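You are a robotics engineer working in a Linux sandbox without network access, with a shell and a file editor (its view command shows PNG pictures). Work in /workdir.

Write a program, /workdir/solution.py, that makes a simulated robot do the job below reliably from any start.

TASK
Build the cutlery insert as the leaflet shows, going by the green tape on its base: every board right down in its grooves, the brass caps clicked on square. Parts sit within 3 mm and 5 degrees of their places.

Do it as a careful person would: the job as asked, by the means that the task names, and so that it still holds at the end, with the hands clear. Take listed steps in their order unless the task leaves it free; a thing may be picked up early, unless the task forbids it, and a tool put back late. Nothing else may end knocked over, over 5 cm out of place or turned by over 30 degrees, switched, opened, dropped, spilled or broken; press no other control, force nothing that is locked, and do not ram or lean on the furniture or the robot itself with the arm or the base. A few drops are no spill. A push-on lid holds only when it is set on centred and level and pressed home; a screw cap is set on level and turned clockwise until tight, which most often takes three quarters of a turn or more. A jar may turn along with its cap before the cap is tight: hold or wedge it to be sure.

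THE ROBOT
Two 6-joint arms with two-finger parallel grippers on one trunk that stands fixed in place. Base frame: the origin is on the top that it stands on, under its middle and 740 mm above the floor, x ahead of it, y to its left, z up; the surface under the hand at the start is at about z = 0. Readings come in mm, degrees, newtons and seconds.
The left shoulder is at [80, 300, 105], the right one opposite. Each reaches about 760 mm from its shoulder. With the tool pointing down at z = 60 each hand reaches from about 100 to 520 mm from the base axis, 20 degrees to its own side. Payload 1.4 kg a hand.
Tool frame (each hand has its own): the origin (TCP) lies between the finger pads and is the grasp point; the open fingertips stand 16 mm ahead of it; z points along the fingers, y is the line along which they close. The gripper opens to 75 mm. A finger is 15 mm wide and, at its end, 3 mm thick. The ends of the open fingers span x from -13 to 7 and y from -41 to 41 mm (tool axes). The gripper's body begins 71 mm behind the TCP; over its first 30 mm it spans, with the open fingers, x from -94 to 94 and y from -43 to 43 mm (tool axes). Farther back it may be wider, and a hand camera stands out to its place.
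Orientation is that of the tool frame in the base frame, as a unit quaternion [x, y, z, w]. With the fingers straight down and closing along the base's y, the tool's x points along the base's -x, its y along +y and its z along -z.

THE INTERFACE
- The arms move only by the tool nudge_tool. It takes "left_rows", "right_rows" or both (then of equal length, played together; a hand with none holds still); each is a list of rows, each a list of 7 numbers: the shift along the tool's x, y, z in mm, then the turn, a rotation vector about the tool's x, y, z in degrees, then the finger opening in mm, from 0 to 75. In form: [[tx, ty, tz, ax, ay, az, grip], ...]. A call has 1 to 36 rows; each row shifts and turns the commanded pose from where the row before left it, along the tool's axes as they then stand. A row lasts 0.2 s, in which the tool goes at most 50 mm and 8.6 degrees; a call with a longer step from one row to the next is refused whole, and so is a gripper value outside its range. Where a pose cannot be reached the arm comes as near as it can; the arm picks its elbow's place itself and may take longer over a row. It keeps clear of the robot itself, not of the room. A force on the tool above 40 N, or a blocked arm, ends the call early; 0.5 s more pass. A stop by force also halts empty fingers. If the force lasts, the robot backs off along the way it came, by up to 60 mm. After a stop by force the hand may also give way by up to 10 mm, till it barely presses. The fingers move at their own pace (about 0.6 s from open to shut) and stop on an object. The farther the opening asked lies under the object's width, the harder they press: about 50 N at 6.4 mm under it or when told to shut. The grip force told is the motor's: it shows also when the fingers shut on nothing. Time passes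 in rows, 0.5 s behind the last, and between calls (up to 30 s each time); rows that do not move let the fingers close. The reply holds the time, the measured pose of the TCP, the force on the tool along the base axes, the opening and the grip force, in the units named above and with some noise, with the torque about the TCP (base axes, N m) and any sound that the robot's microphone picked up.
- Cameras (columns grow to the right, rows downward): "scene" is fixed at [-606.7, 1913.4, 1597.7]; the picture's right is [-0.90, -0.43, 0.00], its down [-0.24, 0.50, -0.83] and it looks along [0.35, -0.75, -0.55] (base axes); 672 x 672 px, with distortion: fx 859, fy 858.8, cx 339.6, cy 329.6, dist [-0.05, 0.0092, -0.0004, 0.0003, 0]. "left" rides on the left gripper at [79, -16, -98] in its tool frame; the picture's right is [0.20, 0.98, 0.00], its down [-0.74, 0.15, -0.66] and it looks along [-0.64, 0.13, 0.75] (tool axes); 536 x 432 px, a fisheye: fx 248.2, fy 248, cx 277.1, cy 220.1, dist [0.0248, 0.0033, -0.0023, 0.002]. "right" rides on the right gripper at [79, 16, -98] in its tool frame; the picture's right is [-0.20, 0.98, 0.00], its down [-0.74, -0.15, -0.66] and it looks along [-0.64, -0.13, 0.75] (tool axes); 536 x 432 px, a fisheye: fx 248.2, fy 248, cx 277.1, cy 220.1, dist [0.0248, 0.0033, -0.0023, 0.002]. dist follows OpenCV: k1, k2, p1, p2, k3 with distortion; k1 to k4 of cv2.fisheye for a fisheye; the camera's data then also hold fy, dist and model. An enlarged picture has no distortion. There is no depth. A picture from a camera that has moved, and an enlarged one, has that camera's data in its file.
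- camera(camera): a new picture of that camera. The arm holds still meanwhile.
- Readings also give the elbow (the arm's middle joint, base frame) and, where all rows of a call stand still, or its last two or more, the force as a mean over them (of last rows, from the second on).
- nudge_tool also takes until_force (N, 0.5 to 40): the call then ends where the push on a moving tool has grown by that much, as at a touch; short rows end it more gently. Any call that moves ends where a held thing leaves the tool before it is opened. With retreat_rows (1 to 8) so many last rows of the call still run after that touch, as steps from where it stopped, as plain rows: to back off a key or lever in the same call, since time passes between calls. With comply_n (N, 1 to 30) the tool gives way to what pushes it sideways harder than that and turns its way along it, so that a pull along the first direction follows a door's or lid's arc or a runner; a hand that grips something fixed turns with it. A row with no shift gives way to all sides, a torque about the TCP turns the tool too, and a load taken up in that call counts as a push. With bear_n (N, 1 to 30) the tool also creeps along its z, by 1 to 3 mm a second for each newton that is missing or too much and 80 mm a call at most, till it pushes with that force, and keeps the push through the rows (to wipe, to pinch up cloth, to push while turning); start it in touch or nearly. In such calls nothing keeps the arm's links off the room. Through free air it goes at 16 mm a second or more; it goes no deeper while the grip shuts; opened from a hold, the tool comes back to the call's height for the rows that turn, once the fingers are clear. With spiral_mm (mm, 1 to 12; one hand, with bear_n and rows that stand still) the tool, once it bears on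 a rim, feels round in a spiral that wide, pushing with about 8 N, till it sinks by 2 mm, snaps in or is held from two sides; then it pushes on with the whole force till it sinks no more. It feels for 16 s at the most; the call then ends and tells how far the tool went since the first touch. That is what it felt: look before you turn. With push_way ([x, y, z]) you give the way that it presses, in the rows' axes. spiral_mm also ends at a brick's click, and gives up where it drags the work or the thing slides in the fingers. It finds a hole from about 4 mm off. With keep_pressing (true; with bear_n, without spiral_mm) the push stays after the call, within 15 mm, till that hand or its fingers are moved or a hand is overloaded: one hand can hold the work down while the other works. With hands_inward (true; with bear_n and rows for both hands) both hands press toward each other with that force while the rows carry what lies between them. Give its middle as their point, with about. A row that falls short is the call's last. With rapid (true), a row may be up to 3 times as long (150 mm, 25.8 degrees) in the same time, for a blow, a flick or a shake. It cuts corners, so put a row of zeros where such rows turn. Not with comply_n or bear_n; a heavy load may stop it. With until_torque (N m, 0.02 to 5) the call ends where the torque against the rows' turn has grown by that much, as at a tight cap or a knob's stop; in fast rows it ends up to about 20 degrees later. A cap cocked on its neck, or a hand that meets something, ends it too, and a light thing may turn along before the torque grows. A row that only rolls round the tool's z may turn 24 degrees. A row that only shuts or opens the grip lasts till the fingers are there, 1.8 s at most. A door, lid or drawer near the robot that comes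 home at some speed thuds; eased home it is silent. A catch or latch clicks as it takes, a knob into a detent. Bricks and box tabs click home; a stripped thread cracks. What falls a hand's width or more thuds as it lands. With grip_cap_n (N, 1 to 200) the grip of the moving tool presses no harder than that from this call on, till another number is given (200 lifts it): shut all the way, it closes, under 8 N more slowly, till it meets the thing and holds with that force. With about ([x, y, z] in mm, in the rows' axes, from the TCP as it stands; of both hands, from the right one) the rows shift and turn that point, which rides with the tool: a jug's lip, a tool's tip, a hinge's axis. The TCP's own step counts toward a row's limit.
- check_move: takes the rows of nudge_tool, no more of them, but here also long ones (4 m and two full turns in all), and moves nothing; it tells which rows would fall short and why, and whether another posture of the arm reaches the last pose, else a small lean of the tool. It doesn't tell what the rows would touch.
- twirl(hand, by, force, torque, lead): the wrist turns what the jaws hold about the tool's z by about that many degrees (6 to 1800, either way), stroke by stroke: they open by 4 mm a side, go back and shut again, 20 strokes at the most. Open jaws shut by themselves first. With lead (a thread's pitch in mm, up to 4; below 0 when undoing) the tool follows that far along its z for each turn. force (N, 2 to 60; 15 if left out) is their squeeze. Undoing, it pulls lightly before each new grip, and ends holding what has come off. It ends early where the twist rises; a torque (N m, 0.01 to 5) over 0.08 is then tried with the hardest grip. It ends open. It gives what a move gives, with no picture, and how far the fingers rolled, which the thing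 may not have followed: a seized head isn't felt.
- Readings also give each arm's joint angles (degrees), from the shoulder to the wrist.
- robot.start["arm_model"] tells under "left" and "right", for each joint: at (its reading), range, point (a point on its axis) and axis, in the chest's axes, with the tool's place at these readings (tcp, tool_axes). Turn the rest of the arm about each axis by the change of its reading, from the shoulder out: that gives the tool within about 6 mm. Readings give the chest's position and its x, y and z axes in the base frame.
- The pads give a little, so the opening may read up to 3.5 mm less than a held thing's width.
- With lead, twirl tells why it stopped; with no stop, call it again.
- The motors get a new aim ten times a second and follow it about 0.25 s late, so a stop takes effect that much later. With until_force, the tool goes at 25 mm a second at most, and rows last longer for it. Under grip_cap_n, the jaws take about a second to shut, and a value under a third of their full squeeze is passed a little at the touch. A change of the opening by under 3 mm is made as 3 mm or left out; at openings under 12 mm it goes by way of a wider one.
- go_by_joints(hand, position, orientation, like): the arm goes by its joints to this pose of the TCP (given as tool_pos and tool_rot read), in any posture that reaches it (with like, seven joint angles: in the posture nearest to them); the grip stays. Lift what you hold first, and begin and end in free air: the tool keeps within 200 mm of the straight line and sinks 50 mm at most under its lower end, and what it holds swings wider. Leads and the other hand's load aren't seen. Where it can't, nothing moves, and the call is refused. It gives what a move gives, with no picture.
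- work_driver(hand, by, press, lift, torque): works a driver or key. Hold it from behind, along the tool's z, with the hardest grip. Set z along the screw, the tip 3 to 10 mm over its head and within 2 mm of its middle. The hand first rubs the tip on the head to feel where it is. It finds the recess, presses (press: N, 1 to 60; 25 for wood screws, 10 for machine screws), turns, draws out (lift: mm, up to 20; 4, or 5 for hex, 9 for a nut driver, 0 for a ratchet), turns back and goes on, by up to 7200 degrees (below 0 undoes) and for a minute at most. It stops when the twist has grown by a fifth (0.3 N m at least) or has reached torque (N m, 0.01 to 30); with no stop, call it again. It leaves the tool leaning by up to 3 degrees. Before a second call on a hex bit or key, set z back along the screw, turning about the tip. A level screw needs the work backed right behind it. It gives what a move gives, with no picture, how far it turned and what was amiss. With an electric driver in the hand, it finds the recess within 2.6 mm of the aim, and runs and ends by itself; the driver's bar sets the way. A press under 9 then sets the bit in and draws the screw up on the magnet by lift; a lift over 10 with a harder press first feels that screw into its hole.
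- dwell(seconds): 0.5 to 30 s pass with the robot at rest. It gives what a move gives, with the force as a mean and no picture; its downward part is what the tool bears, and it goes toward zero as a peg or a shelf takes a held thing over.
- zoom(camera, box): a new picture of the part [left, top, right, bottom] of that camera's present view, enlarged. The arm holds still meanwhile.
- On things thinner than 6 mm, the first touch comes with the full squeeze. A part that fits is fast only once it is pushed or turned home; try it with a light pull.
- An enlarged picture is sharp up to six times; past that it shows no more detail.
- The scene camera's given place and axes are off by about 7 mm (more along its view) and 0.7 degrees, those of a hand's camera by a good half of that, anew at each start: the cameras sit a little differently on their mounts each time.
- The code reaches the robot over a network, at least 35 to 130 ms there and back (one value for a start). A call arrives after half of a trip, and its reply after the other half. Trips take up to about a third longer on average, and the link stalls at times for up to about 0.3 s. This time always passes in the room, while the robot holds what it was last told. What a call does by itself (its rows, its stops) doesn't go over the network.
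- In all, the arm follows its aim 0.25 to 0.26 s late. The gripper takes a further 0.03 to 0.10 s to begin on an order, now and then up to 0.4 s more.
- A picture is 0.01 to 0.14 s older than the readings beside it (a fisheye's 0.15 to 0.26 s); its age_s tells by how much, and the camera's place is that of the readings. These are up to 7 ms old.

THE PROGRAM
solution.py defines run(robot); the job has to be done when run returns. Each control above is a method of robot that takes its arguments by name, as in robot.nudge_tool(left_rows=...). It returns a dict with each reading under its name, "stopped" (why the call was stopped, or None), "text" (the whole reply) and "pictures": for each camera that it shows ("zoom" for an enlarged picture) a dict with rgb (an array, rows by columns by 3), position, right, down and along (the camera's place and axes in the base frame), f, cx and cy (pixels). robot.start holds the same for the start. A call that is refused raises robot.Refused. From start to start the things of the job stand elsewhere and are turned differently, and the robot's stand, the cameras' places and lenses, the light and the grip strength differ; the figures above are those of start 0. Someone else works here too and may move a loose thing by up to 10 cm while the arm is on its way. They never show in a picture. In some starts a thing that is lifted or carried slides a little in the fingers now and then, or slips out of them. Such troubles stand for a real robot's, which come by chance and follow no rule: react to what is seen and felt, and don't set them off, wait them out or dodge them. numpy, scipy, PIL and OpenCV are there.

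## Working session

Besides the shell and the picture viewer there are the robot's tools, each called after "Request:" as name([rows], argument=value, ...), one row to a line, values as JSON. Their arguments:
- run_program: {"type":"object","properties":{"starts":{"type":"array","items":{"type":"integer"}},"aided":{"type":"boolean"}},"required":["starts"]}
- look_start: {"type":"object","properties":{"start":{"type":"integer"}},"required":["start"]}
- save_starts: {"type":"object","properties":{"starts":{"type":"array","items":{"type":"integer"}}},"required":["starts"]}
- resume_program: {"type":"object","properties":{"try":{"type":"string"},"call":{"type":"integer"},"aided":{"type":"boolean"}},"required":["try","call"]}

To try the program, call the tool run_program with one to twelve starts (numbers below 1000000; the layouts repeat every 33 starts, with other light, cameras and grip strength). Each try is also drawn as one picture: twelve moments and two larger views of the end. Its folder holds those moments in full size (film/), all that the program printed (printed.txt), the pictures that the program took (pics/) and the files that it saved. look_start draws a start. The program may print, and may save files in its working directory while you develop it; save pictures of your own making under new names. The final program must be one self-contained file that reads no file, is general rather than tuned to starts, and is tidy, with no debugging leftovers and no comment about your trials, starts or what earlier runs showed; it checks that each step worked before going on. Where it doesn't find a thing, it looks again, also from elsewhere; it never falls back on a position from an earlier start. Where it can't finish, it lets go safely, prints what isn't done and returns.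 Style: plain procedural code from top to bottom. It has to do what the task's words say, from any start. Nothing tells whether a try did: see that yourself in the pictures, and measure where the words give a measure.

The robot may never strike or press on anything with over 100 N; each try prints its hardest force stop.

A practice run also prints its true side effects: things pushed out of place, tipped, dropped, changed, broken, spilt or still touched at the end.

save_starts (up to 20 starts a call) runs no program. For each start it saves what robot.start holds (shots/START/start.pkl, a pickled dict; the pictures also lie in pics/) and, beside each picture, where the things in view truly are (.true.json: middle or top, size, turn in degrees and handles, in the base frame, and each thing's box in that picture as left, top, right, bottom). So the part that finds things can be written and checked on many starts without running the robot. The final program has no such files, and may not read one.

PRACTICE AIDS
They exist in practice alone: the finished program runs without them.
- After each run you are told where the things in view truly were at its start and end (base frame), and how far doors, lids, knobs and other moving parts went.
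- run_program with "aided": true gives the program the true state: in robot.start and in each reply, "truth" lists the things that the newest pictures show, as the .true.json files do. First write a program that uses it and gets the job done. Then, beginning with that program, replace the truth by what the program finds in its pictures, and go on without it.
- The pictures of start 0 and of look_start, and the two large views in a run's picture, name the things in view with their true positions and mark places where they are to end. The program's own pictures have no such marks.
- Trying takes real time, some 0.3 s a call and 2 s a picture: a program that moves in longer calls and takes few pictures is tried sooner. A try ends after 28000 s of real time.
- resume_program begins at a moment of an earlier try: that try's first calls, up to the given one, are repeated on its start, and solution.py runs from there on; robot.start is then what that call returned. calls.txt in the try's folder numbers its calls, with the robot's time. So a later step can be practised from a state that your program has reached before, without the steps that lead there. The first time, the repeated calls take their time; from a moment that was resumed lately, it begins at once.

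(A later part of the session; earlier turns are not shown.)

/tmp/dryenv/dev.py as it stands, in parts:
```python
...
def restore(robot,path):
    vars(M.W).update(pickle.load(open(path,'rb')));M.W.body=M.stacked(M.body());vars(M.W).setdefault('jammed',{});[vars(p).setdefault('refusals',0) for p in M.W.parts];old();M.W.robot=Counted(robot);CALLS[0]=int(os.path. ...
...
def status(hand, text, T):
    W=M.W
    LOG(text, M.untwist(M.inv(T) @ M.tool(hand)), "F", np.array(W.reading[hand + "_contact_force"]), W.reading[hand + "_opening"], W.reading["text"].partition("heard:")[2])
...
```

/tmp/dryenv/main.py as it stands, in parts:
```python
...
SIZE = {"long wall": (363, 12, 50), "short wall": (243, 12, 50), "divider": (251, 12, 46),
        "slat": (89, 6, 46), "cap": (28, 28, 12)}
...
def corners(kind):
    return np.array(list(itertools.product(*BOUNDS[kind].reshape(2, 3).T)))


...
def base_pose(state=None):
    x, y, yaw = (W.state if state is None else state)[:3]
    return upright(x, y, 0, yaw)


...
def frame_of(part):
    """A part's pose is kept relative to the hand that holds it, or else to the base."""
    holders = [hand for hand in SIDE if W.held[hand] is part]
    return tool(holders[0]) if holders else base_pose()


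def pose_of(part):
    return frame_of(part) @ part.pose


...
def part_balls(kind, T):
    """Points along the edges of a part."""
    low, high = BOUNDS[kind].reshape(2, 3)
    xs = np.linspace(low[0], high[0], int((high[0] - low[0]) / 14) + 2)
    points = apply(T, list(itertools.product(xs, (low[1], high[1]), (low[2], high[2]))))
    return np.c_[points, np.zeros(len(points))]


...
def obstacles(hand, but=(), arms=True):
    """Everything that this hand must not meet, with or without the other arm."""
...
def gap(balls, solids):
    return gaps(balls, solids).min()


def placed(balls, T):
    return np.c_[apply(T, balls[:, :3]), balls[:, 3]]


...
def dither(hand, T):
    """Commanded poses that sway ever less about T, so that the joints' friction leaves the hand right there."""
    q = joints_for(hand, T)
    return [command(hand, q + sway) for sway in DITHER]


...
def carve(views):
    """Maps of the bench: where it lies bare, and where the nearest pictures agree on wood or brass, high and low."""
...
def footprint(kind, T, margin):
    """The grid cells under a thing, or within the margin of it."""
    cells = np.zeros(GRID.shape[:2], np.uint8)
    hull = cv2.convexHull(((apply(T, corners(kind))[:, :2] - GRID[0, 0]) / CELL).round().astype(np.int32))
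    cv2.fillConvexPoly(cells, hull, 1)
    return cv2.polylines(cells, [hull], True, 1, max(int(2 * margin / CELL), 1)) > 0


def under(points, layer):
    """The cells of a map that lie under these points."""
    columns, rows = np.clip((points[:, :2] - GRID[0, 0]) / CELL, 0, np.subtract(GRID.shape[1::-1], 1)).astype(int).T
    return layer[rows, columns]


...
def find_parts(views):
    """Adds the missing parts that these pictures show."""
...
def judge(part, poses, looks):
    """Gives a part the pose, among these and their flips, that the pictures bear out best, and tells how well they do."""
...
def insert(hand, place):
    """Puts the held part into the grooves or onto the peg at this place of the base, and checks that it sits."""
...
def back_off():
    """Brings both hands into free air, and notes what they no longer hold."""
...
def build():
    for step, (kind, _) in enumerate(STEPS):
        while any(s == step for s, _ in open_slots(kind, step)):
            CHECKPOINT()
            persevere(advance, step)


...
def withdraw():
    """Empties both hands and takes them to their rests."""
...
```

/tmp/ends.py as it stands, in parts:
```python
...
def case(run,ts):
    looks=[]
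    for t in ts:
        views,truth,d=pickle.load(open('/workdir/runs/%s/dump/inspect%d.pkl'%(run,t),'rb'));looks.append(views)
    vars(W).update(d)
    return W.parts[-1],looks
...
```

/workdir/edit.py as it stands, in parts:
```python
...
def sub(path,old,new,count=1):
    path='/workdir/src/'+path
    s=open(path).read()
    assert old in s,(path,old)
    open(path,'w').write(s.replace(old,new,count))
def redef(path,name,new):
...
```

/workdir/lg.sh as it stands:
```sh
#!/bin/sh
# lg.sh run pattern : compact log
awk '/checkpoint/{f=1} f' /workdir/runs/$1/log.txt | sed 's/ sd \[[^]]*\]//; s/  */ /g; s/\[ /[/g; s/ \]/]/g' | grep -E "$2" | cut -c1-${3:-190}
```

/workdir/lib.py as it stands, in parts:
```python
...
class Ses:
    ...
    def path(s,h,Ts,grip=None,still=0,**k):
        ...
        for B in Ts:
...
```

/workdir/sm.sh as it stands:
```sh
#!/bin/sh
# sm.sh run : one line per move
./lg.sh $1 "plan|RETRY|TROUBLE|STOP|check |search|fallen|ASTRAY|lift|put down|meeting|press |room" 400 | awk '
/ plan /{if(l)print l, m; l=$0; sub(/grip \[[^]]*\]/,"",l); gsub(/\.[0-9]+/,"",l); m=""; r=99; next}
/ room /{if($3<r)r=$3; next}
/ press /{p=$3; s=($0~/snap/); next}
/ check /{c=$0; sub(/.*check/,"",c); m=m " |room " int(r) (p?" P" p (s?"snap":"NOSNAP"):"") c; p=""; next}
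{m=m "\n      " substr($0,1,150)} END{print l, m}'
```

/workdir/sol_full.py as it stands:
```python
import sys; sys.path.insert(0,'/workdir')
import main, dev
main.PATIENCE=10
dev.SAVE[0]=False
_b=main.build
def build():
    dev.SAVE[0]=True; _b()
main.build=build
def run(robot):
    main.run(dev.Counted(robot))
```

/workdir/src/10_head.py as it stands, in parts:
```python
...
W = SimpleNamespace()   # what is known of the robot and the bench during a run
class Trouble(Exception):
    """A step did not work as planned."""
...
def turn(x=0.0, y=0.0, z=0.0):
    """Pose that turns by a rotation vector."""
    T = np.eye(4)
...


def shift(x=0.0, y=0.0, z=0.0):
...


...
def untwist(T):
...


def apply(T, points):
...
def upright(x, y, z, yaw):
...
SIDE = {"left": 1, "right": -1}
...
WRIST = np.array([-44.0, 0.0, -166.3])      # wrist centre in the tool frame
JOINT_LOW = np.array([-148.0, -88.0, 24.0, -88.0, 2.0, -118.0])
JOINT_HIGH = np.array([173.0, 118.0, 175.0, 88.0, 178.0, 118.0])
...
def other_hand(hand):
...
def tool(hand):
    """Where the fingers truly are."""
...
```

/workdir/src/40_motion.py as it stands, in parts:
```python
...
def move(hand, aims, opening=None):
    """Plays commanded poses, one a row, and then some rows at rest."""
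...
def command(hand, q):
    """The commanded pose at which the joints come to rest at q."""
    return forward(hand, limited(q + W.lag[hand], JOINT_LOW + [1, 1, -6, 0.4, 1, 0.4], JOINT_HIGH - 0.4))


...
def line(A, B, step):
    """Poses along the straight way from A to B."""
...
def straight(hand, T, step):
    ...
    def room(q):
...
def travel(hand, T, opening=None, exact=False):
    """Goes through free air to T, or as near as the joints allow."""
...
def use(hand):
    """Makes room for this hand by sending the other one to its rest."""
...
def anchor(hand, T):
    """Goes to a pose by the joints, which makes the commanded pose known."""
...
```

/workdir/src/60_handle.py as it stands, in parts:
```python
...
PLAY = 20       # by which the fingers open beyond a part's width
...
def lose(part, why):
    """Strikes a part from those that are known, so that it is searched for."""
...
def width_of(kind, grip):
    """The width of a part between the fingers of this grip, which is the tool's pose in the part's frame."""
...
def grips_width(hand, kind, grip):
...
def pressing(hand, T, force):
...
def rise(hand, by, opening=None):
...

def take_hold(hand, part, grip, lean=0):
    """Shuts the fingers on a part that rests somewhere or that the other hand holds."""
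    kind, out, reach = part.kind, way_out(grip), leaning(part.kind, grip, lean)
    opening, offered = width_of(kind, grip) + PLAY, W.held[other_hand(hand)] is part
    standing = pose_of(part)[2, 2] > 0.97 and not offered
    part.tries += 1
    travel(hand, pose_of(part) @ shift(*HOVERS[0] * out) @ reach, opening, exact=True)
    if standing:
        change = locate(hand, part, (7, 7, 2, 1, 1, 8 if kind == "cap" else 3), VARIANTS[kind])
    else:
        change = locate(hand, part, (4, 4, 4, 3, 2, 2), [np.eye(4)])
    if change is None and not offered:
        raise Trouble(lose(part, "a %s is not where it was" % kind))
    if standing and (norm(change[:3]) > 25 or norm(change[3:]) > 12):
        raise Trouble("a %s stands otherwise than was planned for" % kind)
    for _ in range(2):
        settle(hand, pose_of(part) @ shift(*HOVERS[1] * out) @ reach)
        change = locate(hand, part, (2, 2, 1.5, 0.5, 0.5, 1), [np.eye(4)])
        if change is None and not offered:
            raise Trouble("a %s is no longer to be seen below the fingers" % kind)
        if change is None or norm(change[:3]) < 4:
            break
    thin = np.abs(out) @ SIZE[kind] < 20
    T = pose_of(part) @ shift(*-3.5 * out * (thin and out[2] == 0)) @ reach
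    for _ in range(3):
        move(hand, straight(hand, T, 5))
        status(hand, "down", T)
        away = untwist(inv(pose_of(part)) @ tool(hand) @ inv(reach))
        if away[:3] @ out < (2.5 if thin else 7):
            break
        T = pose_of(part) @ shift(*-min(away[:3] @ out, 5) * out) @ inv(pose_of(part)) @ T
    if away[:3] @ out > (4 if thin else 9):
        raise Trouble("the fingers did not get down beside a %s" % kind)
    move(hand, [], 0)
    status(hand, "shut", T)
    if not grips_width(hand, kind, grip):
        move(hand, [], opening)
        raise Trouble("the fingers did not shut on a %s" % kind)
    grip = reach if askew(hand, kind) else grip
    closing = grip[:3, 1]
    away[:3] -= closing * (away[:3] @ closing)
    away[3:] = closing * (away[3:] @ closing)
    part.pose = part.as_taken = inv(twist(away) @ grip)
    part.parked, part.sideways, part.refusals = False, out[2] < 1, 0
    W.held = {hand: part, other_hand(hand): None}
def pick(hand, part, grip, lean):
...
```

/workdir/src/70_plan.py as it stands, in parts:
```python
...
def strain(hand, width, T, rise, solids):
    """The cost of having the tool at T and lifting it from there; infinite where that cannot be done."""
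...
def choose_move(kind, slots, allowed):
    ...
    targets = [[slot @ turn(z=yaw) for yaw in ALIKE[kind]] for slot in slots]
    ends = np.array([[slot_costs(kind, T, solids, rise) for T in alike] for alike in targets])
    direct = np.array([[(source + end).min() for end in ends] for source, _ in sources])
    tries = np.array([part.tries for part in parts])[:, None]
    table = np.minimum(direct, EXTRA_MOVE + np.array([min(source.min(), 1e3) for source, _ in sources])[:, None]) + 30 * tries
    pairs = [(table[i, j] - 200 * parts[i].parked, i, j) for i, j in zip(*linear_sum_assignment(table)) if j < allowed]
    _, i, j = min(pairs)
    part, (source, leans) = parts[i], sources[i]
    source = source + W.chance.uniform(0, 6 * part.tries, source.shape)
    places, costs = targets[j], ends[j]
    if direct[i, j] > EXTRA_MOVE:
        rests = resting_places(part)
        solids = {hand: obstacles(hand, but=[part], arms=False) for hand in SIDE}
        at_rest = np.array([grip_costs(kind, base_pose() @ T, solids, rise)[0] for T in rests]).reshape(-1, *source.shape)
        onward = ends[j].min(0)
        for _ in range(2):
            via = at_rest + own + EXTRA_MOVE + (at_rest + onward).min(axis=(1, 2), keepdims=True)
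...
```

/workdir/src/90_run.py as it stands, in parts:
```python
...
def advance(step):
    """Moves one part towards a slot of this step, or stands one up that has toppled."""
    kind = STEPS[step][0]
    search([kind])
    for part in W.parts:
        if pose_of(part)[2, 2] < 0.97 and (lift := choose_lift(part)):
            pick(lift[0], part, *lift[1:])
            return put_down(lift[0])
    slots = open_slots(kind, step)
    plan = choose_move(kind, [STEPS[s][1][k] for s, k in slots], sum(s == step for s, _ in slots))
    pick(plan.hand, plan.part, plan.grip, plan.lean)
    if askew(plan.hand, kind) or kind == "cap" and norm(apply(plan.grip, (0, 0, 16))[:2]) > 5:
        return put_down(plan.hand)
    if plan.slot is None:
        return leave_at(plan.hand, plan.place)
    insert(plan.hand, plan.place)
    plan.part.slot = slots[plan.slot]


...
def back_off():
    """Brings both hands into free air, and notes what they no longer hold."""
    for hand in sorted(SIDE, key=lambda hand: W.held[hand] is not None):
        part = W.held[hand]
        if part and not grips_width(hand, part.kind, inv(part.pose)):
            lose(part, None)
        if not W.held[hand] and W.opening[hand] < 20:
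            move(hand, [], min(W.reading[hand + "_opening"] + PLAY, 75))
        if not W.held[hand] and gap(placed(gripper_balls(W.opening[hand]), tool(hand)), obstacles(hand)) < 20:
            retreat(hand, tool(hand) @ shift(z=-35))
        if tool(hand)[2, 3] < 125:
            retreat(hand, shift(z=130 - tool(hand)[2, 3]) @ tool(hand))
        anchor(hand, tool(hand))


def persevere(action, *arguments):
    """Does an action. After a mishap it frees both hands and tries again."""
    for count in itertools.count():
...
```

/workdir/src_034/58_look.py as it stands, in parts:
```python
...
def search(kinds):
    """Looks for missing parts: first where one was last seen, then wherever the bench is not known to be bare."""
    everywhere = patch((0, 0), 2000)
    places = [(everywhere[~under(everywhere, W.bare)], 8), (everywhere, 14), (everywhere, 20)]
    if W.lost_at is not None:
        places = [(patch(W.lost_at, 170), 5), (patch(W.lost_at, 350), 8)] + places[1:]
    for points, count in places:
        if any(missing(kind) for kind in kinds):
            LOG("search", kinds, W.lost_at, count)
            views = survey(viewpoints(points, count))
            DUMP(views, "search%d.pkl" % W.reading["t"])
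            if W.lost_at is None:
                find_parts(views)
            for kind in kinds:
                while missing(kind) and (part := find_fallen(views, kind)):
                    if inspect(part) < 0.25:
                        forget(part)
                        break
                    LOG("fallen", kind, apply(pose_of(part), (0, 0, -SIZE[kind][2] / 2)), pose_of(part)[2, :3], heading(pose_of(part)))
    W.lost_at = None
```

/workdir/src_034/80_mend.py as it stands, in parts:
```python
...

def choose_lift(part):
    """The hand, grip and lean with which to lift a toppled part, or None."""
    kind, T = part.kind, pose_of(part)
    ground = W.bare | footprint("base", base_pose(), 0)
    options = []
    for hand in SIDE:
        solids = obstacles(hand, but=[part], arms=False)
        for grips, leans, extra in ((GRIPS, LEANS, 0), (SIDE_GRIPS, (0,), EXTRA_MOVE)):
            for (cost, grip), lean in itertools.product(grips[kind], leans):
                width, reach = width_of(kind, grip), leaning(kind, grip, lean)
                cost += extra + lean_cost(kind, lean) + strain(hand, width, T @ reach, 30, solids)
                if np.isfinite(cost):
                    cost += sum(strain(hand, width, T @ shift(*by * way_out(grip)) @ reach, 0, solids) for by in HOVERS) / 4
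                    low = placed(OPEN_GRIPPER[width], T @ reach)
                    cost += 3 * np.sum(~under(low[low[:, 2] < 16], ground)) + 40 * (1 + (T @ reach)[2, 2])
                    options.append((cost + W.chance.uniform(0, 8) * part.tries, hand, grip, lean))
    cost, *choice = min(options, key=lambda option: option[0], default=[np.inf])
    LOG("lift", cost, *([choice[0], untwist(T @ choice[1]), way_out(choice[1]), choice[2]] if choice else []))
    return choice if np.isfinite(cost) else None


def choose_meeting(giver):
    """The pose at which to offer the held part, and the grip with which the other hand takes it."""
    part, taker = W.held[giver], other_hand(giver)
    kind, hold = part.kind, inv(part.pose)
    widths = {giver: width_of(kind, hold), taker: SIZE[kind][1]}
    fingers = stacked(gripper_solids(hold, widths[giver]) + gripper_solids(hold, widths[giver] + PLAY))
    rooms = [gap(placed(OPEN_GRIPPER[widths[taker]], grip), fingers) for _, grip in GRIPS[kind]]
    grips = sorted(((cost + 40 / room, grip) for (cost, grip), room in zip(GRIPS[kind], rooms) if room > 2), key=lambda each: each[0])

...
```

View /tmp/m.png

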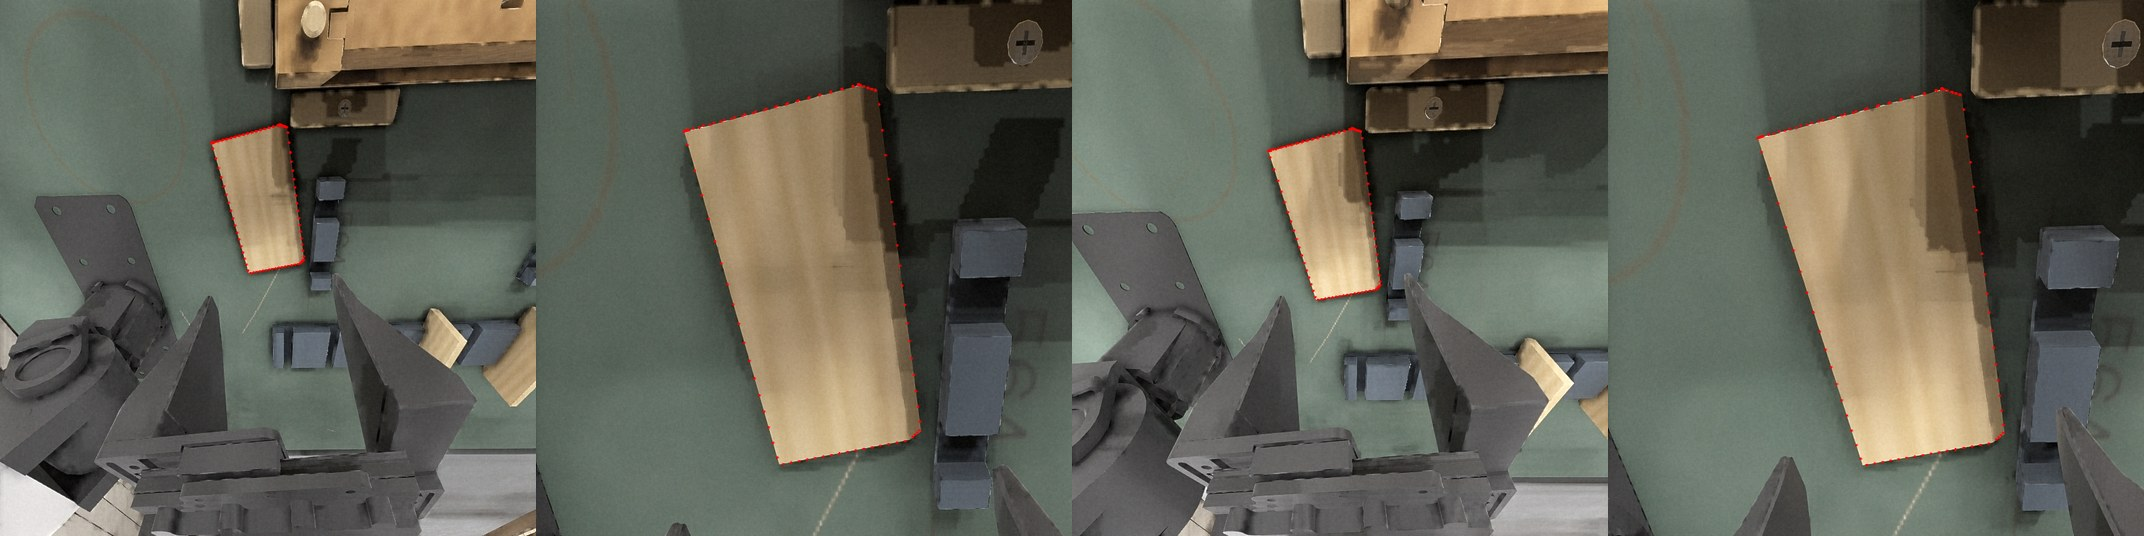

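```bash
cd /workdir; cat > /tmp/e1.py <<'E'
from edit import *
sub('10_head.py','JOINT_LOW = np.array([-148.0, -88.0, 24.0, -88.0, 2.0, -118.0])','JOINT_LOW = np.array([-148.0, -88.0, 27.0, -88.0, 2.0, -118.0])     # the elbow is unsteady when nearly straight')
sub('40_motion.py','[1, 1, -6, 0.4, 1, 0.4]','[1, 1, -1, 0.4, 1, 0.4]')
sub('58_look.py','''            if W.lost_at is None:
                find_parts(views)
''','''            W.bare |= carve(views).bare & W.bench
            if W.lost_at is None:
                find_parts(views)
''')
s=open('src/60_handle.py').read()
a=s.index('    thin = np.abs(out)');b=s.index('    move(hand, [], 0)')
s=s[:a]+'''    away = reach_down(hand, part, reach, out, width)
'''+s[b:]
s=s.replace('''    opening, offered = width_of(kind, grip) + PLAY, W.held[other_hand(hand)] is part''','''    width, offered = width_of(kind, grip), W.held[other_hand(hand)] is part''')
s=s.replace('@ reach, opening, exact=True)','@ reach, width + PLAY, exact=True)')
s=s.replace('''    status(hand, "shut", T)
    if not grips_width(hand, kind, grip):
        move(hand, [], opening)''','''    status(hand, "shut", pose_of(part) @ reach)
    if not grips_width(hand, kind, grip):
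        move(hand, [], width + PLAY)''')
s=s.replace('''def take_hold(''','''def reach_down(hand, part, reach, out, width):
    """Brings the open fingers down beside a part, closer together if one lands on something. Gives how far they are off."""
    thin, play = np.abs(out) @ SIZE[part.kind] < 20, PLAY
    goal = shift(*-3.5 * out * (thin and out[2] == 0)) @ reach
    for _ in range(4):
        move(hand, straight(hand, pose_of(part) @ goal, 5), width + play)
        status(hand, "down", pose_of(part) @ goal)
        away = untwist(inv(pose_of(part)) @ tool(hand) @ inv(reach))
        short = away[:3] @ out
        if short < (2.5 if thin else 7):
            break
        if short > (7 if thin else 12):
            play = max(play - 9, 5)
        else:
            goal = shift(*-min(short, 4) * out) @ goal
    if short > (4 if thin else 9):
        raise Trouble("the fingers did not get down beside a %s" % part.kind)
    return away


def take_hold(''')
open('src/60_handle.py','w').write(s)
sub('80_mend.py','''def choose_lift(part):''','''def open_ground():
    return W.bare | footprint("base", base_pose(), 0)


def choose_lift(part):''')
sub('80_mend.py','''    kind, T = part.kind, pose_of(part)
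    ground = W.bare | footprint("base", base_pose(), 0)
''','''    kind, T, ground = part.kind, pose_of(part), open_ground()
''')
sub('80_mend.py','''def choose_meeting(''','''def choose_drag(part):
    """The hand, its pose on top of a part, and the way along which to draw the part to where there is more room."""
    kind, T = part.kind, pose_of(part)
    axis = np.argmax(np.abs(T[2, :3]))
    top = apply(T, (0, 0, -SIZE[kind][2] / 2)) + T[:3, axis] * np.sign(T[2, axis]) * SIZE[kind][axis] / 2
    ground, outline = open_ground() | footprint(kind, T, 4), part_balls(kind, shift(z=3) @ T)
    options = []
    for hand, yaw in itertools.product(SIDE, range(0, 360, 30)):
        solids, way = obstacles(hand, but=[part], arms=False), apply(turn(z=yaw), (45, 0, 0))
        steps = [shift(*share * way) for share in (0.25, 0.5, 0.75, 1)]
        cost = sum(100 * np.mean(~under(placed(outline, step), ground)) + 30 * (gap(placed(outline, step), solids) < 0) for step in steps)
        cost += 150 * np.mean(~ground[footprint(kind, steps[-1] @ T, 20)]) + W.chance.uniform(0, 10)
        for heading_of_hand, pitch in itertools.product(range(0, 360, 20), range(0, 49, 12)):
            touch = upright(*top, heading_of_hand) @ turn(y=180 - pitch) @ shift(z=-16)
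            options.append((cost + pitch / 4 + sum(strain(hand, 6, P, 10, solids) for P in (touch, steps[-1] @ touch)), hand, touch, way))
    cost, *choice = min(options, key=lambda option: option[0])
    LOG("drag", cost, choice[0], untwist(choice[1]), choice[2])
    if not np.isfinite(cost):
        raise Trouble(lose(part, "a %s is out of reach" % kind))
    return choice


def drag(part):
    """Draws a part that cannot be gripped aside with the shut fingers, and has it searched for anew."""
    hand, T, way = choose_drag(part)
    use(hand)
    travel(hand, shift(z=40) @ T, 0, exact=True)
    move(hand, straight(hand, T, 5) + [pressing(hand, P, 8) for P in [T, T, *line(T, shift(*way) @ T, 4)]])
    status(hand, "dragged", shift(*way) @ T)
    rise(hand, 60)
    raise Trouble(lose(part, "a %s had to be drawn aside" % part.kind))


def choose_meeting(''')
sub('90_run.py','''        if pose_of(part)[2, 2] < 0.97 and (lift := choose_lift(part)):
''','''        if pose_of(part)[2, 2] < 0.97 and (lift := choose_lift(part)):
            if part.tries > 2:
                return drag(part)
''')
sub('90_run.py','''    pick(plan.hand, plan.part, plan.grip, plan.lean)
''','''    if plan.hand is None:
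        return drag(plan.part)
    pick(plan.hand, plan.part, plan.grip, plan.lean)
''')
sub('70_plan.py','''    source = source + W.chance''','''    if np.isinf(source).all():
        return SimpleNamespace(part=part, hand=None)
    source = source + W.chance''')
sub('90_run.py','''        anchor(hand, tool(hand))
''','''        anchor(hand, tool(hand))
    for part in W.parts:
        if frame_of(part) is not None and not any(part is held for held in W.held.values()):
            part.pose = shift(z=max(0, -apply(part.pose, corners(part.kind))[:, 2].min())) @ part.pose
''')
sub('90_run.py','if frame_of(part) is not None and not any(','if not any(')
sub('90_run.py','"""Brings both hands into free air, and notes what they no longer hold."""','"""Brings both hands into free air and notes what they no longer hold. No part can lie below the bench\'s top."""')
E
python /tmp/e1.py; sh build.sh; ls runs/035_start43/ck | tail -12; grep -n "checkpoint" runs/035_start43/log.txt | tail -3;  awk '$2>=1198 && $2<=1325' runs/035_start43/calls.txt | head -5;  awk '$2>=1198 && $2<=1325' runs/035_start43/calls.txt | tail -8; ls runs/035_start43/dump | grep -v look
```

```text
0198.pkl
0248.pkl
0273.pkl
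0368.pkl
0411.pkl
0450.pkl
0486.pkl
0523.pkl
0561.pkl
0599.pkl
0633.pkl
0672.pkl
1116:1050  checkpoint 599 real 1727
1148:1105  checkpoint 633 real 1835
1184:1170  checkpoint 672 real 1955
685 1200.2 s nudge_tool
686 1201.0 s go_by_joints
687 1202.5 s nudge_tool
688 1203.3 s go_by_joints
689 1211.1 s nudge_tool
723 1312.2 s nudge_tool
724 1312.3 s zoom
725 1312.4 s zoom
726 1312.4 s zoom
727 1312.5 s zoom
728 1322.0 s nudge_tool
729 1322.0 s zoom
730 1322.1 s zoom
inspect1279.pkl
inspect1286.pkl
inspect1308.pkl
inspect1312.pkl
inspect606.pkl
inspect611.pkl
inspect619.pkl
inspect642.pkl
search1256.pkl
search578.pkl
survey.pkl
```

```bash
cd /workdir; cat /tmp/ends.py | head -14; cat > /tmp/g2.py <<'E'
import sys; sys.path.insert(0,'/workdir');sys.path.insert(0,'/tmp')
import main as M,os,numpy as np,glob,pickle,dev,cv2,time
from main import *
from ends import case
os.chdir('/tmp/o');open('log.txt','w');dev.SAVE[0]=False
part,looks=case('035_start43',[1279,1286,1308,1312])
judge(part,[pose_of(part)],looks)
V=pickle.load(open('/workdir/runs/035_start43/dump/search1256.pkl','rb'))[0]
old=W.bare.copy()
W.bare|=carve(V).bare&W.bench
W.lost_at=None
d={k:v for k,v in vars(W).items()}
os.makedirs('/workdir/ck',exist_ok=True);pickle.dump(d,open('/workdir/ck/0727.pkl','wb'))
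t=time.time();choose_lift(part);print(time.time()-t);h,T,way=choose_drag(part);print(time.time()-t)
im=np.uint8(np.dstack([old,W.bare,footprint('slat',pose_of(part),0)])*200)
cv2.imwrite('/tmp/m.png',cv2.resize(im[250:500,80:380],None,fx=3,fy=3,interpolation=cv2.INTER_NEAREST))
E
python /tmp/g2.py; tail -2 /tmp/o/log.txt
```

```text
import sys,pickle,cv2,numpy as np,glob
sys.path.insert(0,'/workdir')
import main as M, dev
from main import *
def case(run,ts):
    looks=[]
    for t in ts:
        views,truth,d=pickle.load(open('/workdir/runs/%s/dump/inspect%d.pkl'%(run,t),'rb'));looks.append(views)
    vars(W).update(d)
    return W.parts[-1],looks
if __name__=='__main__':
    rows=[]
    for run,ts in (('033_start0',(969,972,983,1006)),('033_start0',(1595,1614,1618,1622)),('033_start14',(378,386,389,398))):
        part,looks=case(run,ts);T=pose_of(part);L=SIZE[part.kind][0]/2;row=[]
0.47278857231140137
2.7445762157440186
1312  lift 139.84 right [ 195.7  -196.19   19.27 -125.13  101.52   28.89] [-0. -1. -0.] 0
1312  drag 41.03 right [ 199.61 -214.77   22.     61.56  169.14   -0.  ] [-38.97  22.5    0.  ]
```

View /tmp/m.png

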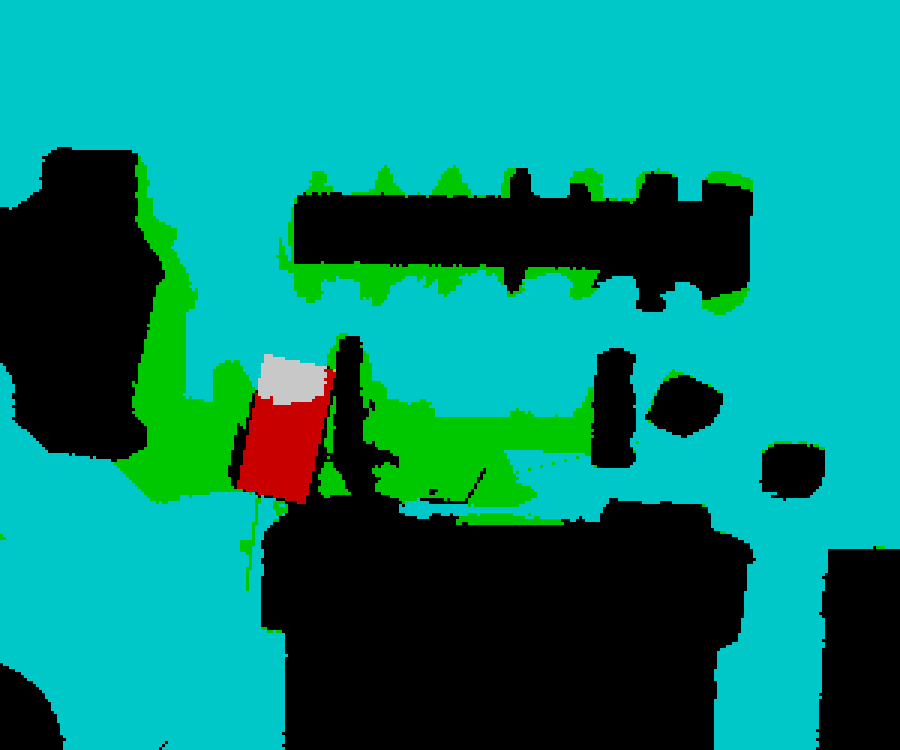

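```bash
cd /workdir; cat > solution.py <<'E'
import sys; sys.path.insert(0,'/workdir')
import main, dev, pickle
from main import *
def run(robot):
    dev.restore(robot,'/workdir/ck/0727.pkl');dev.LOG('checkpoint')
    part=W.parts[-1]
    W.bare=pickle.load(open('/workdir/runs/035_start43/dump/inspect1312.pkl','rb'))[2]['bare']
    lift=choose_lift(part)
    try: pick(lift[0],part,*lift[1:]);print('picked')
    except Trouble as t: print(t);back_off()
E
```

```text
(no output)
```

Request:
resume_program(try="035_start43", call=727, aided=true)

```text
start 43: the program ran to its end; ended at 1337 s after 14 calls; force stops 0; side effects: none; picture: runs/037_start43/film.png
truly, at the start (base frame, mm): long oak wall middle [365.0, 312.0, 29.0], turned 0.0 degrees; short oak wall middle [320.0, 398.0, 29.0], turned 0.0 degrees; long oak wall middle [365.0, 355.0, 29.0], turned 0.0 degrees; short oak wall middle [320.0, 441.0, 29.0], turned 0.0 degrees; walnut divider middle [265.0, 554.0, 23.0], turned -9.0 degrees; walnut divider middle [285.0, -212.0, 27.0], turned 179.0 degrees; walnut divider middle [226.0, -176.0, 23.0], turned -178.0 degrees; beech slat middle [210.0, -345.0, 27.0], turned -90.0 degrees; beech slat middle [254.0, -345.0, 27.0], turned -90.0 degrees; beech slat middle [298.0, -345.0, 27.0], turned -90.0 degrees; beech slat middle [342.0, -345.0, 27.0], turned -90.0 degrees; beech slat middle [386.0, -345.0, 27.0], turned -90.0 degrees; beech slat middle [430.0, -345.0, 27.0], turned -90.0 degrees; beech slat middle [474.0, -345.0, 27.0], turned -90.0 degrees; brass corner cap middle [572.0, 399.0, 6.0], turned -17.0 degrees; brass corner cap middle [579.0, 495.0, 6.0], turned 75.0 degrees
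truly, at the end (base frame, mm): long oak wall middle [212.0, 50.0, 33.0], turned -90.0 degrees; short oak wall middle [340.0, 238.0, 33.0], turned 180.0 degrees; long oak wall middle [468.0, 50.0, 33.0], turned 90.0 degrees; short oak wall middle [340.0, -138.0, 33.0], turned 0.0 degrees; walnut divider middle [339.0, 144.0, 31.0], turned 0.0 degrees; walnut divider middle [339.0, 50.0, 31.0], turned -180.0 degrees; walnut divider middle [339.0, -45.0, 31.0], turned -180.0 degrees; beech slat middle [191.0, -213.0, 3.0], turned 100.0 degrees; beech slat middle [399.0, 191.0, 31.0], turned 90.0 degrees; beech slat middle [399.0, 3.0, 31.0], turned 90.0 degrees; beech slat middle [342.0, -345.0, 27.0], turned -90.0 degrees; beech slat middle [279.0, 3.0, 31.0], turned 90.0 degrees; beech slat middle [430.0, -345.0, 27.0], turned -90.0 degrees; beech slat middle [399.0, 97.0, 31.0], turned 90.0 degrees; brass corner cap middle [572.0, 399.0, 6.0], turned -17.0 degrees; brass corner cap middle [579.0, 495.0, 6.0], turned 75.0 degrees
the fingers did not get down beside a slat
```

```bash
cd /workdir; ./lg.sh 037_start43 "" 200; cat > solution.py <<'E'
import sys; sys.path.insert(0,'/workdir')
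import main, dev, pickle
from main import *
def run(robot):
    dev.restore(robot,'/workdir/ck/0727.pkl');dev.LOG('checkpoint');W.mishaps=0;main.PATIENCE=8
    W.parts[-1].tries=3
    try: build()
    except Trouble: print('giving up')
    withdraw()
E
```

```text
1312 checkpoint
1312 lift 156.69 right [205.09 -240.75 18.21 -112.42 -138.57 -1.96] [-0. -1. -0.] 0
1320 [001] part slat share 1.00 n 179 1.00 [2.2 -1.07 1.01 0.69 -0.09 -0.44]
1324 [002] part slat share 1.00 n 183 1.00 [0.56 0.28 -0.15 0.06 -0.12 0.07]
1326 down [0.71 -0.85 -13.49 0.34 0.03 0.09] F [-4.2 -5.6 20.8] 65.50 
1328 down [0.03 2.74 -13.27 -0.54 0. -0.07] F [-4.4 -2.7 17.3] 57.10 
1330 down [-0.06 5.03 -12.61 -1.51 0.06 -0.15] F [-3.3 -3.7 18.5] 50.90 
1331 down [-0.26 4.95 -12.61 -1.67 0.04 -0.16] F [-1.9 -3.2 16.8] 50.90 
```

```bash
cd /workdir; cp solution.py /tmp/sol_drag.py; cat > /tmp/e1.py <<'E'
from edit import *
redef('60_handle.py','reach_down','''
def reach_down(hand, part, reach, out, width):
    """Brings the open fingers down beside a part, closer together if one lands on something. Gives how far they are off."""
    thin, T = np.abs(out) @ SIZE[part.kind] < 20, pose_of(part)
    depth = 3.5 * (thin and out[2] == 0)
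    for _ in range(3):
        move(hand, straight(hand, T @ shift(*-depth * out) @ reach, 5))
        status(hand, "down", T @ shift(*-depth * out) @ reach)
        away = untwist(inv(T) @ tool(hand) @ inv(reach))
        short = away[:3] @ out
        if short < (2.5 if thin else 7):
            break
        if thin and short > 6 and W.opening[hand] > width + 6:
            move(hand, straight(hand, T @ shift(*(short + 8) * out) @ reach, 5))
            move(hand, dither(hand, T @ shift(*(short + 8) * out) @ reach), width + 6)
        else:
            depth += min(short, 5)
    if short > (4 if thin else 9):
        raise Trouble("the fingers did not get down beside a %s" % part.kind)
    return away
''')
E
python /tmp/e1.py; sh build.sh; cp runs/037_start43/solution.py solution.py
```

```text
(no output)
```

Request:
resume_program(try="035_start43", call=727, aided=true)

```text
start 43: the program ran to its end; ended at 1336 s after 13 calls; force stops 0; side effects: wd slip0 is still touched; picture: runs/038_start43/film.png
truly, at the start (base frame, mm): long oak wall middle [365.0, 312.0, 29.0], turned 0.0 degrees; short oak wall middle [320.0, 398.0, 29.0], turned 0.0 degrees; long oak wall middle [365.0, 355.0, 29.0], turned 0.0 degrees; short oak wall middle [320.0, 441.0, 29.0], turned 0.0 degrees; walnut divider middle [265.0, 554.0, 23.0], turned -9.0 degrees; walnut divider middle [285.0, -212.0, 27.0], turned 179.0 degrees; walnut divider middle [226.0, -176.0, 23.0], turned -178.0 degrees; beech slat middle [210.0, -345.0, 27.0], turned -90.0 degrees; beech slat middle [254.0, -345.0, 27.0], turned -90.0 degrees; beech slat middle [298.0, -345.0, 27.0], turned -90.0 degrees; beech slat middle [342.0, -345.0, 27.0], turned -90.0 degrees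; beech slat middle [386.0, -345.0, 27.0], turned -90.0 degrees; beech slat middle [430.0, -345.0, 27.0], turned -90.0 degrees; beech slat middle [474.0, -345.0, 27.0], turned -90.0 degrees; brass corner cap middle [572.0, 399.0, 6.0], turned -17.0 degrees; brass corner cap middle [579.0, 495.0, 6.0], turned 75.0 degrees
truly, at the end (base frame, mm): long oak wall middle [212.0, 50.0, 33.0], turned -90.0 degrees; short oak wall middle [340.0, 238.0, 33.0], turned 180.0 degrees; long oak wall middle [468.0, 50.0, 33.0], turned 90.0 degrees; short oak wall middle [340.0, -138.0, 33.0], turned 0.0 degrees; walnut divider middle [339.0, 144.0, 31.0], turned 0.0 degrees; walnut divider middle [339.0, 50.0, 31.0], turned -180.0 degrees; walnut divider middle [339.0, -45.0, 31.0], turned -180.0 degrees; beech slat middle [189.0, -212.0, 73.0], turned 99.0 degrees; beech slat middle [399.0, 191.0, 31.0], turned 90.0 degrees; beech slat middle [399.0, 3.0, 31.0], turned 90.0 degrees; beech slat middle [342.0, -345.0, 27.0], turned -90.0 degrees; beech slat middle [279.0, 3.0, 31.0], turned 90.0 degrees; beech slat middle [430.0, -345.0, 27.0], turned -90.0 degrees; beech slat middle [399.0, 97.0, 31.0], turned 90.0 degrees; brass corner cap middle [572.0, 399.0, 6.0], turned -17.0 degrees; brass corner cap middle [579.0, 495.0, 6.0], turned 75.0 degrees
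picked
```

```bash
cd /workdir; ./lg.sh 038_start43 "" 200; cp /tmp/sol_drag.py solution.py
```

```text
1312 checkpoint
1312 lift 156.69 right [205.09 -240.75 18.21 -112.42 -138.57 -1.96] [-0. -1. -0.] 0
1320 [001] part slat share 1.00 n 179 1.00 [2.37 -0.91 1.14 0.69 -0.18 -0.48]
1324 [002] part slat share 1.00 n 183 1.00 [0.27 0. -0.08 0.05 0.01 0.16]
1326 down [0.52 -1.4 -13.38 0.19 0.05 0.05] F [-2.3 -5.7 18.2] 65.50 
1332 down [0.69 -2.4 0.52 0.5 0.25 0.12] F [-1.4 -0.6 2.3] 51.90 
1334 shut [0.9 -2.22 4.11 0.5 0.1 -0.04] F [-0.9 -0.7 2.6] 45.10 
1336 [003] held slat share 1.00 n 80 1.00 [0.85 0.05 -1.19 -0.27 1.34 0.31] [(1.12)]
```

Request:
resume_program(try="035_start43", call=727, aided=true)

```text
start 43: the program ran to its end; ended at 1955 s after 398 calls; force stops 0; side effects: none; picture: runs/039_start43/film.png
truly, at the start (base frame, mm): long oak wall middle [365.0, 312.0, 29.0], turned 0.0 degrees; short oak wall middle [320.0, 398.0, 29.0], turned 0.0 degrees; long oak wall middle [365.0, 355.0, 29.0], turned 0.0 degrees; short oak wall middle [320.0, 441.0, 29.0], turned 0.0 degrees; walnut divider middle [265.0, 554.0, 23.0], turned -9.0 degrees; walnut divider middle [285.0, -212.0, 27.0], turned 179.0 degrees; walnut divider middle [226.0, -176.0, 23.0], turned -178.0 degrees; beech slat middle [210.0, -345.0, 27.0], turned -90.0 degrees; beech slat middle [254.0, -345.0, 27.0], turned -90.0 degrees; beech slat middle [298.0, -345.0, 27.0], turned -90.0 degrees; beech slat middle [342.0, -345.0, 27.0], turned -90.0 degrees; beech slat middle [386.0, -345.0, 27.0], turned -90.0 degrees; beech slat middle [430.0, -345.0, 27.0], turned -90.0 degrees; beech slat middle [474.0, -345.0, 27.0], turned -90.0 degrees; brass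 corner cap middle [572.0, 399.0, 6.0], turned -17.0 degrees; brass corner cap middle [579.0, 495.0, 6.0], turned 75.0 degrees
truly, at the end (base frame, mm): long oak wall middle [212.0, 50.0, 33.0], turned -90.0 degrees; short oak wall middle [340.0, 238.0, 33.0], turned 180.0 degrees; long oak wall middle [468.0, 50.0, 33.0], turned 90.0 degrees; short oak wall middle [340.0, -138.0, 33.0], turned 0.0 degrees; walnut divider middle [339.0, 144.0, 31.0], turned 0.0 degrees; walnut divider middle [339.0, 50.0, 31.0], turned -180.0 degrees; walnut divider middle [340.0, -44.0, 31.0], turned -180.0 degrees; beech slat middle [280.0, -91.0, 31.0], turned -90.0 degrees; beech slat middle [399.0, 191.0, 31.0], turned 90.0 degrees; beech slat middle [399.0, 3.0, 31.0], turned 90.0 degrees; beech slat middle [340.0, -91.0, 31.0], turned 90.0 degrees; beech slat middle [279.0, 3.0, 31.0], turned 91.0 degrees; beech slat middle [400.0, -91.0, 31.0], turned 90.0 degrees; beech slat middle [399.0, 97.0, 31.0], turned 90.0 degrees; brass corner cap middle [212.0, 238.0, 65.0], turned -90.0 degrees; brass corner cap middle [468.0, 238.0, 65.0], turned 90.0 degrees
a slat had to be drawn aside
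```

```bash
cd /workdir; ./lg.sh 039_start43 "drag" 200; ./sm.sh 039_start43 | cut -c1-170
```

```text
1312 drag 41.03 right [199.61 -214.77 22. 61.56 169.14 -0.] [-38.97 22.5 0.]
1326 dragged [-13.92 7.25 1.68 -1.28 -3.58 0.33] F [2.3 -0.7 5.8] 0.00 
1545 plan slat [336 102 54.] left  -22 lean 0 to [-60. -141. 54.] -90 cost 9 11  |room 25 [0.31 0.34 0.71] 0.86 true [279, -91, 31] y-90.0 t0
1586 plan slat [357 -333 48] right  -6 lean 0 to [0. -141. 54.] -90 cost 3 7  |room 17 [0.36 0.48 0.15] 0.89 true [340, -91, 31] y90.0 t0
1650 plan slat [445 -330 48] right  -6 lean 0 to [60. -141. 54.] -90 cost 3 9  |room 15 [0.39 0.64 0.44] 0.87 true [400, -91, 31] y90.0 t0
1710 plan cap [468 -225 12] right  -6 lean 0 to [-128. -188. 70.] 90 cost 9 15  |room 3 P12snap [0.74 1.47 1.05] 0.82 true -
1766 plan cap [553 419 12.] left  -15 lean 0 to [-128. 188. 70.] 0 cost 8 18  |room 3 P16snap [0.38 0.43 0.86] 0.86 true [212, 238, 65] y-90.0 t0
1837 plan cap [560 517 12.] left  -24 lean 0 to [128. 188. 70.] 90 cost 8 21  |room 3 P20snap [0.06 1.8 0.76] 0.84 true [468, 238, 65] y90.0 t0
1888 plan cap [538 -178 12.] right  -18 lean 0 to [128. -188. 70.] 0 cost 11 19  |room 2 P16snap [0.81 0.14 0.4] 0.84 true -
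```

```bash
cd /workdir; ./lg.sh 039_start43 "fallen|lift|meeting|put down|ASTRAY" 200 | head; cp -r src src_039
```

```text
1312 lift 145.89 right [205.32 -241.84 18.58 -110.41 -136.09 -5.79] [-0. -1. -0.] 0
1440 fallen slat [176.61 -191.65 3.] [-0. -1. 0.] 101.94
1440 lift 146.41 right [181.87 -216.54 18.21 112.36 138.61 -1.96] [-0. -1. -0.] 0
1459 meeting -1.26 46 [254.31 -38.86 173.46 -61.06 -3.88 -29.44] [0. 0. -22. 0. 178. 0.] [70.92 -23.35 125.66 50.06 103.14 -89.8] [41.41 3.21 111.11 20.99 40.26 26.45]
1513 put down 8.99 [0. 47. 54.] -90.00
```

```bash
cd /workdir; cp sol_full.py solution.py
```

```text
(no output)
```

Request:
run_program(starts=[50,48], aided=true)

```text
start 50: the program ran to its end; ended at 1515 s after 978 calls; force stops 0; side effects: none; picture: runs/040_start50/film.png
truly, at the start (base frame, mm): long oak wall middle [365.0, 12.0, 29.0], turned 0.0 degrees; short oak wall middle [320.0, 98.0, 29.0], turned 0.0 degrees; long oak wall middle [365.0, 55.0, 29.0], turned 0.0 degrees; short oak wall middle [320.0, 141.0, 29.0], turned 0.0 degrees; walnut divider middle [656.0, 160.0, 23.0], turned 87.0 degrees; walnut divider middle [41.0, -525.0, 23.0], turned 63.0 degrees; walnut divider middle [464.0, -730.0, 23.0], turned -2.0 degrees; beech slat middle [210.0, -645.0, 27.0], turned -90.0 degrees; beech slat middle [254.0, -645.0, 27.0], turned -90.0 degrees; beech slat middle [298.0, -645.0, 27.0], turned -90.0 degrees; beech slat middle [342.0, -645.0, 27.0], turned -90.0 degrees; beech slat middle [386.0, -645.0, 27.0], turned -90.0 degrees; beech slat middle [430.0, -645.0, 27.0], turned -90.0 degrees; beech slat middle [474.0, -645.0, 27.0], turned -90.0 degrees; brass corner cap middle [502.0, 122.0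, 6.0], turned 159.0 degrees; brass corner cap middle [528.0, 193.0, 6.0], turned -23.0 degrees
truly, at the end (base frame, mm): long oak wall middle [211.0, -250.0, 33.0], turned -90.0 degrees; short oak wall middle [339.0, -62.0, 33.0], turned -180.0 degrees; long oak wall middle [468.0, -251.0, 33.0], turned 90.0 degrees; short oak wall middle [340.0, -439.0, 33.0], turned 0.0 degrees; walnut divider middle [339.0, -157.0, 31.0], turned 180.0 degrees; walnut divider middle [340.0, -344.0, 31.0], turned -180.0 degrees; walnut divider middle [339.0, -250.0, 31.0], turned 0.0 degrees; beech slat middle [280.0, -297.0, 31.0], turned 90.0 degrees; beech slat middle [280.0, -391.0, 31.0], turned -90.0 degrees; beech slat middle [400.0, -297.0, 31.0], turned 90.0 degrees; beech slat middle [340.0, -392.0, 31.0], turned -90.0 degrees; beech slat middle [399.0, -392.0, 31.0], turned -90.0 degrees; beech slat middle [400.0, -203.0, 31.0], turned 90.0 degrees; beech slat middle [399.0, -110.0, 31.0], turned 90.0 degrees; brass corner cap middle [212.0, -62.0, 65.0], turned 180.0 degrees; brass corner cap middle [468.0, -62.0, 65.0], turned -1.0 degrees
there is no room for the left hand where it is to go
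the insert is built

start 48: the program ran to its end; ended at 1400 s after 947 calls; force stops 0; side effects: none; picture: runs/040_start48/film.png
truly, at the start (base frame, mm): long oak wall middle [365.0, 12.0, 29.0], turned 0.0 degrees; short oak wall middle [320.0, 98.0, 29.0], turned 0.0 degrees; long oak wall middle [365.0, 55.0, 29.0], turned 0.0 degrees; short oak wall middle [320.0, 141.0, 29.0], turned 0.0 degrees; walnut divider middle [264.0, 254.0, 23.0], turned 179.0 degrees; walnut divider middle [257.0, -483.0, 23.0], turned 7.0 degrees; walnut divider middle [123.0, -657.0, 23.0], turned 99.0 degrees; beech slat middle [210.0, -645.0, 27.0], turned -90.0 degrees; beech slat middle [254.0, -645.0, 27.0], turned -90.0 degrees; beech slat middle [298.0, -645.0, 27.0], turned -90.0 degrees; beech slat middle [342.0, -645.0, 27.0], turned -90.0 degrees; beech slat middle [386.0, -645.0, 27.0], turned -90.0 degrees; beech slat middle [430.0, -645.0, 27.0], turned -90.0 degrees; beech slat middle [474.0, -645.0, 27.0], turned -90.0 degrees; brass corner cap middle [544.0, 173.0, 6.0], turned 15.0 degrees; brass corner cap middle [596.0, 118.0, 6.0], turned -73.0 degrees
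truly, at the end (base frame, mm): long oak wall middle [211.0, -250.0, 33.0], turned -90.0 degrees; short oak wall middle [339.0, -439.0, 33.0], turned 0.0 degrees; long oak wall middle [468.0, -250.0, 33.0], turned 90.0 degrees; short oak wall middle [339.0, -62.0, 33.0], turned 180.0 degrees; walnut divider middle [339.0, -157.0, 31.0], turned 0.0 degrees; walnut divider middle [339.0, -251.0, 31.0], turned 0.0 degrees; walnut divider middle [339.0, -345.0, 31.0], turned -180.0 degrees; beech slat middle [399.0, -298.0, 31.0], turned -90.0 degrees; beech slat middle [279.0, -298.0, 31.0], turned -90.0 degrees; beech slat middle [279.0, -392.0, 31.0], turned -90.0 degrees; beech slat middle [339.0, -392.0, 31.0], turned -90.0 degrees; beech slat middle [399.0, -203.0, 31.0], turned 90.0 degrees; beech slat middle [399.0, -392.0, 31.0], turned -90.0 degrees; beech slat middle [399.0, -110.0, 31.0], turned 90.0 degrees; brass corner cap middle [211.0, -63.0, 65.0], turned -1.0 degrees; brass corner cap middle [467.0, -62.0, 65.0], turned -90.0 degrees
a cap has turned too far in the fingers
the insert is built
```

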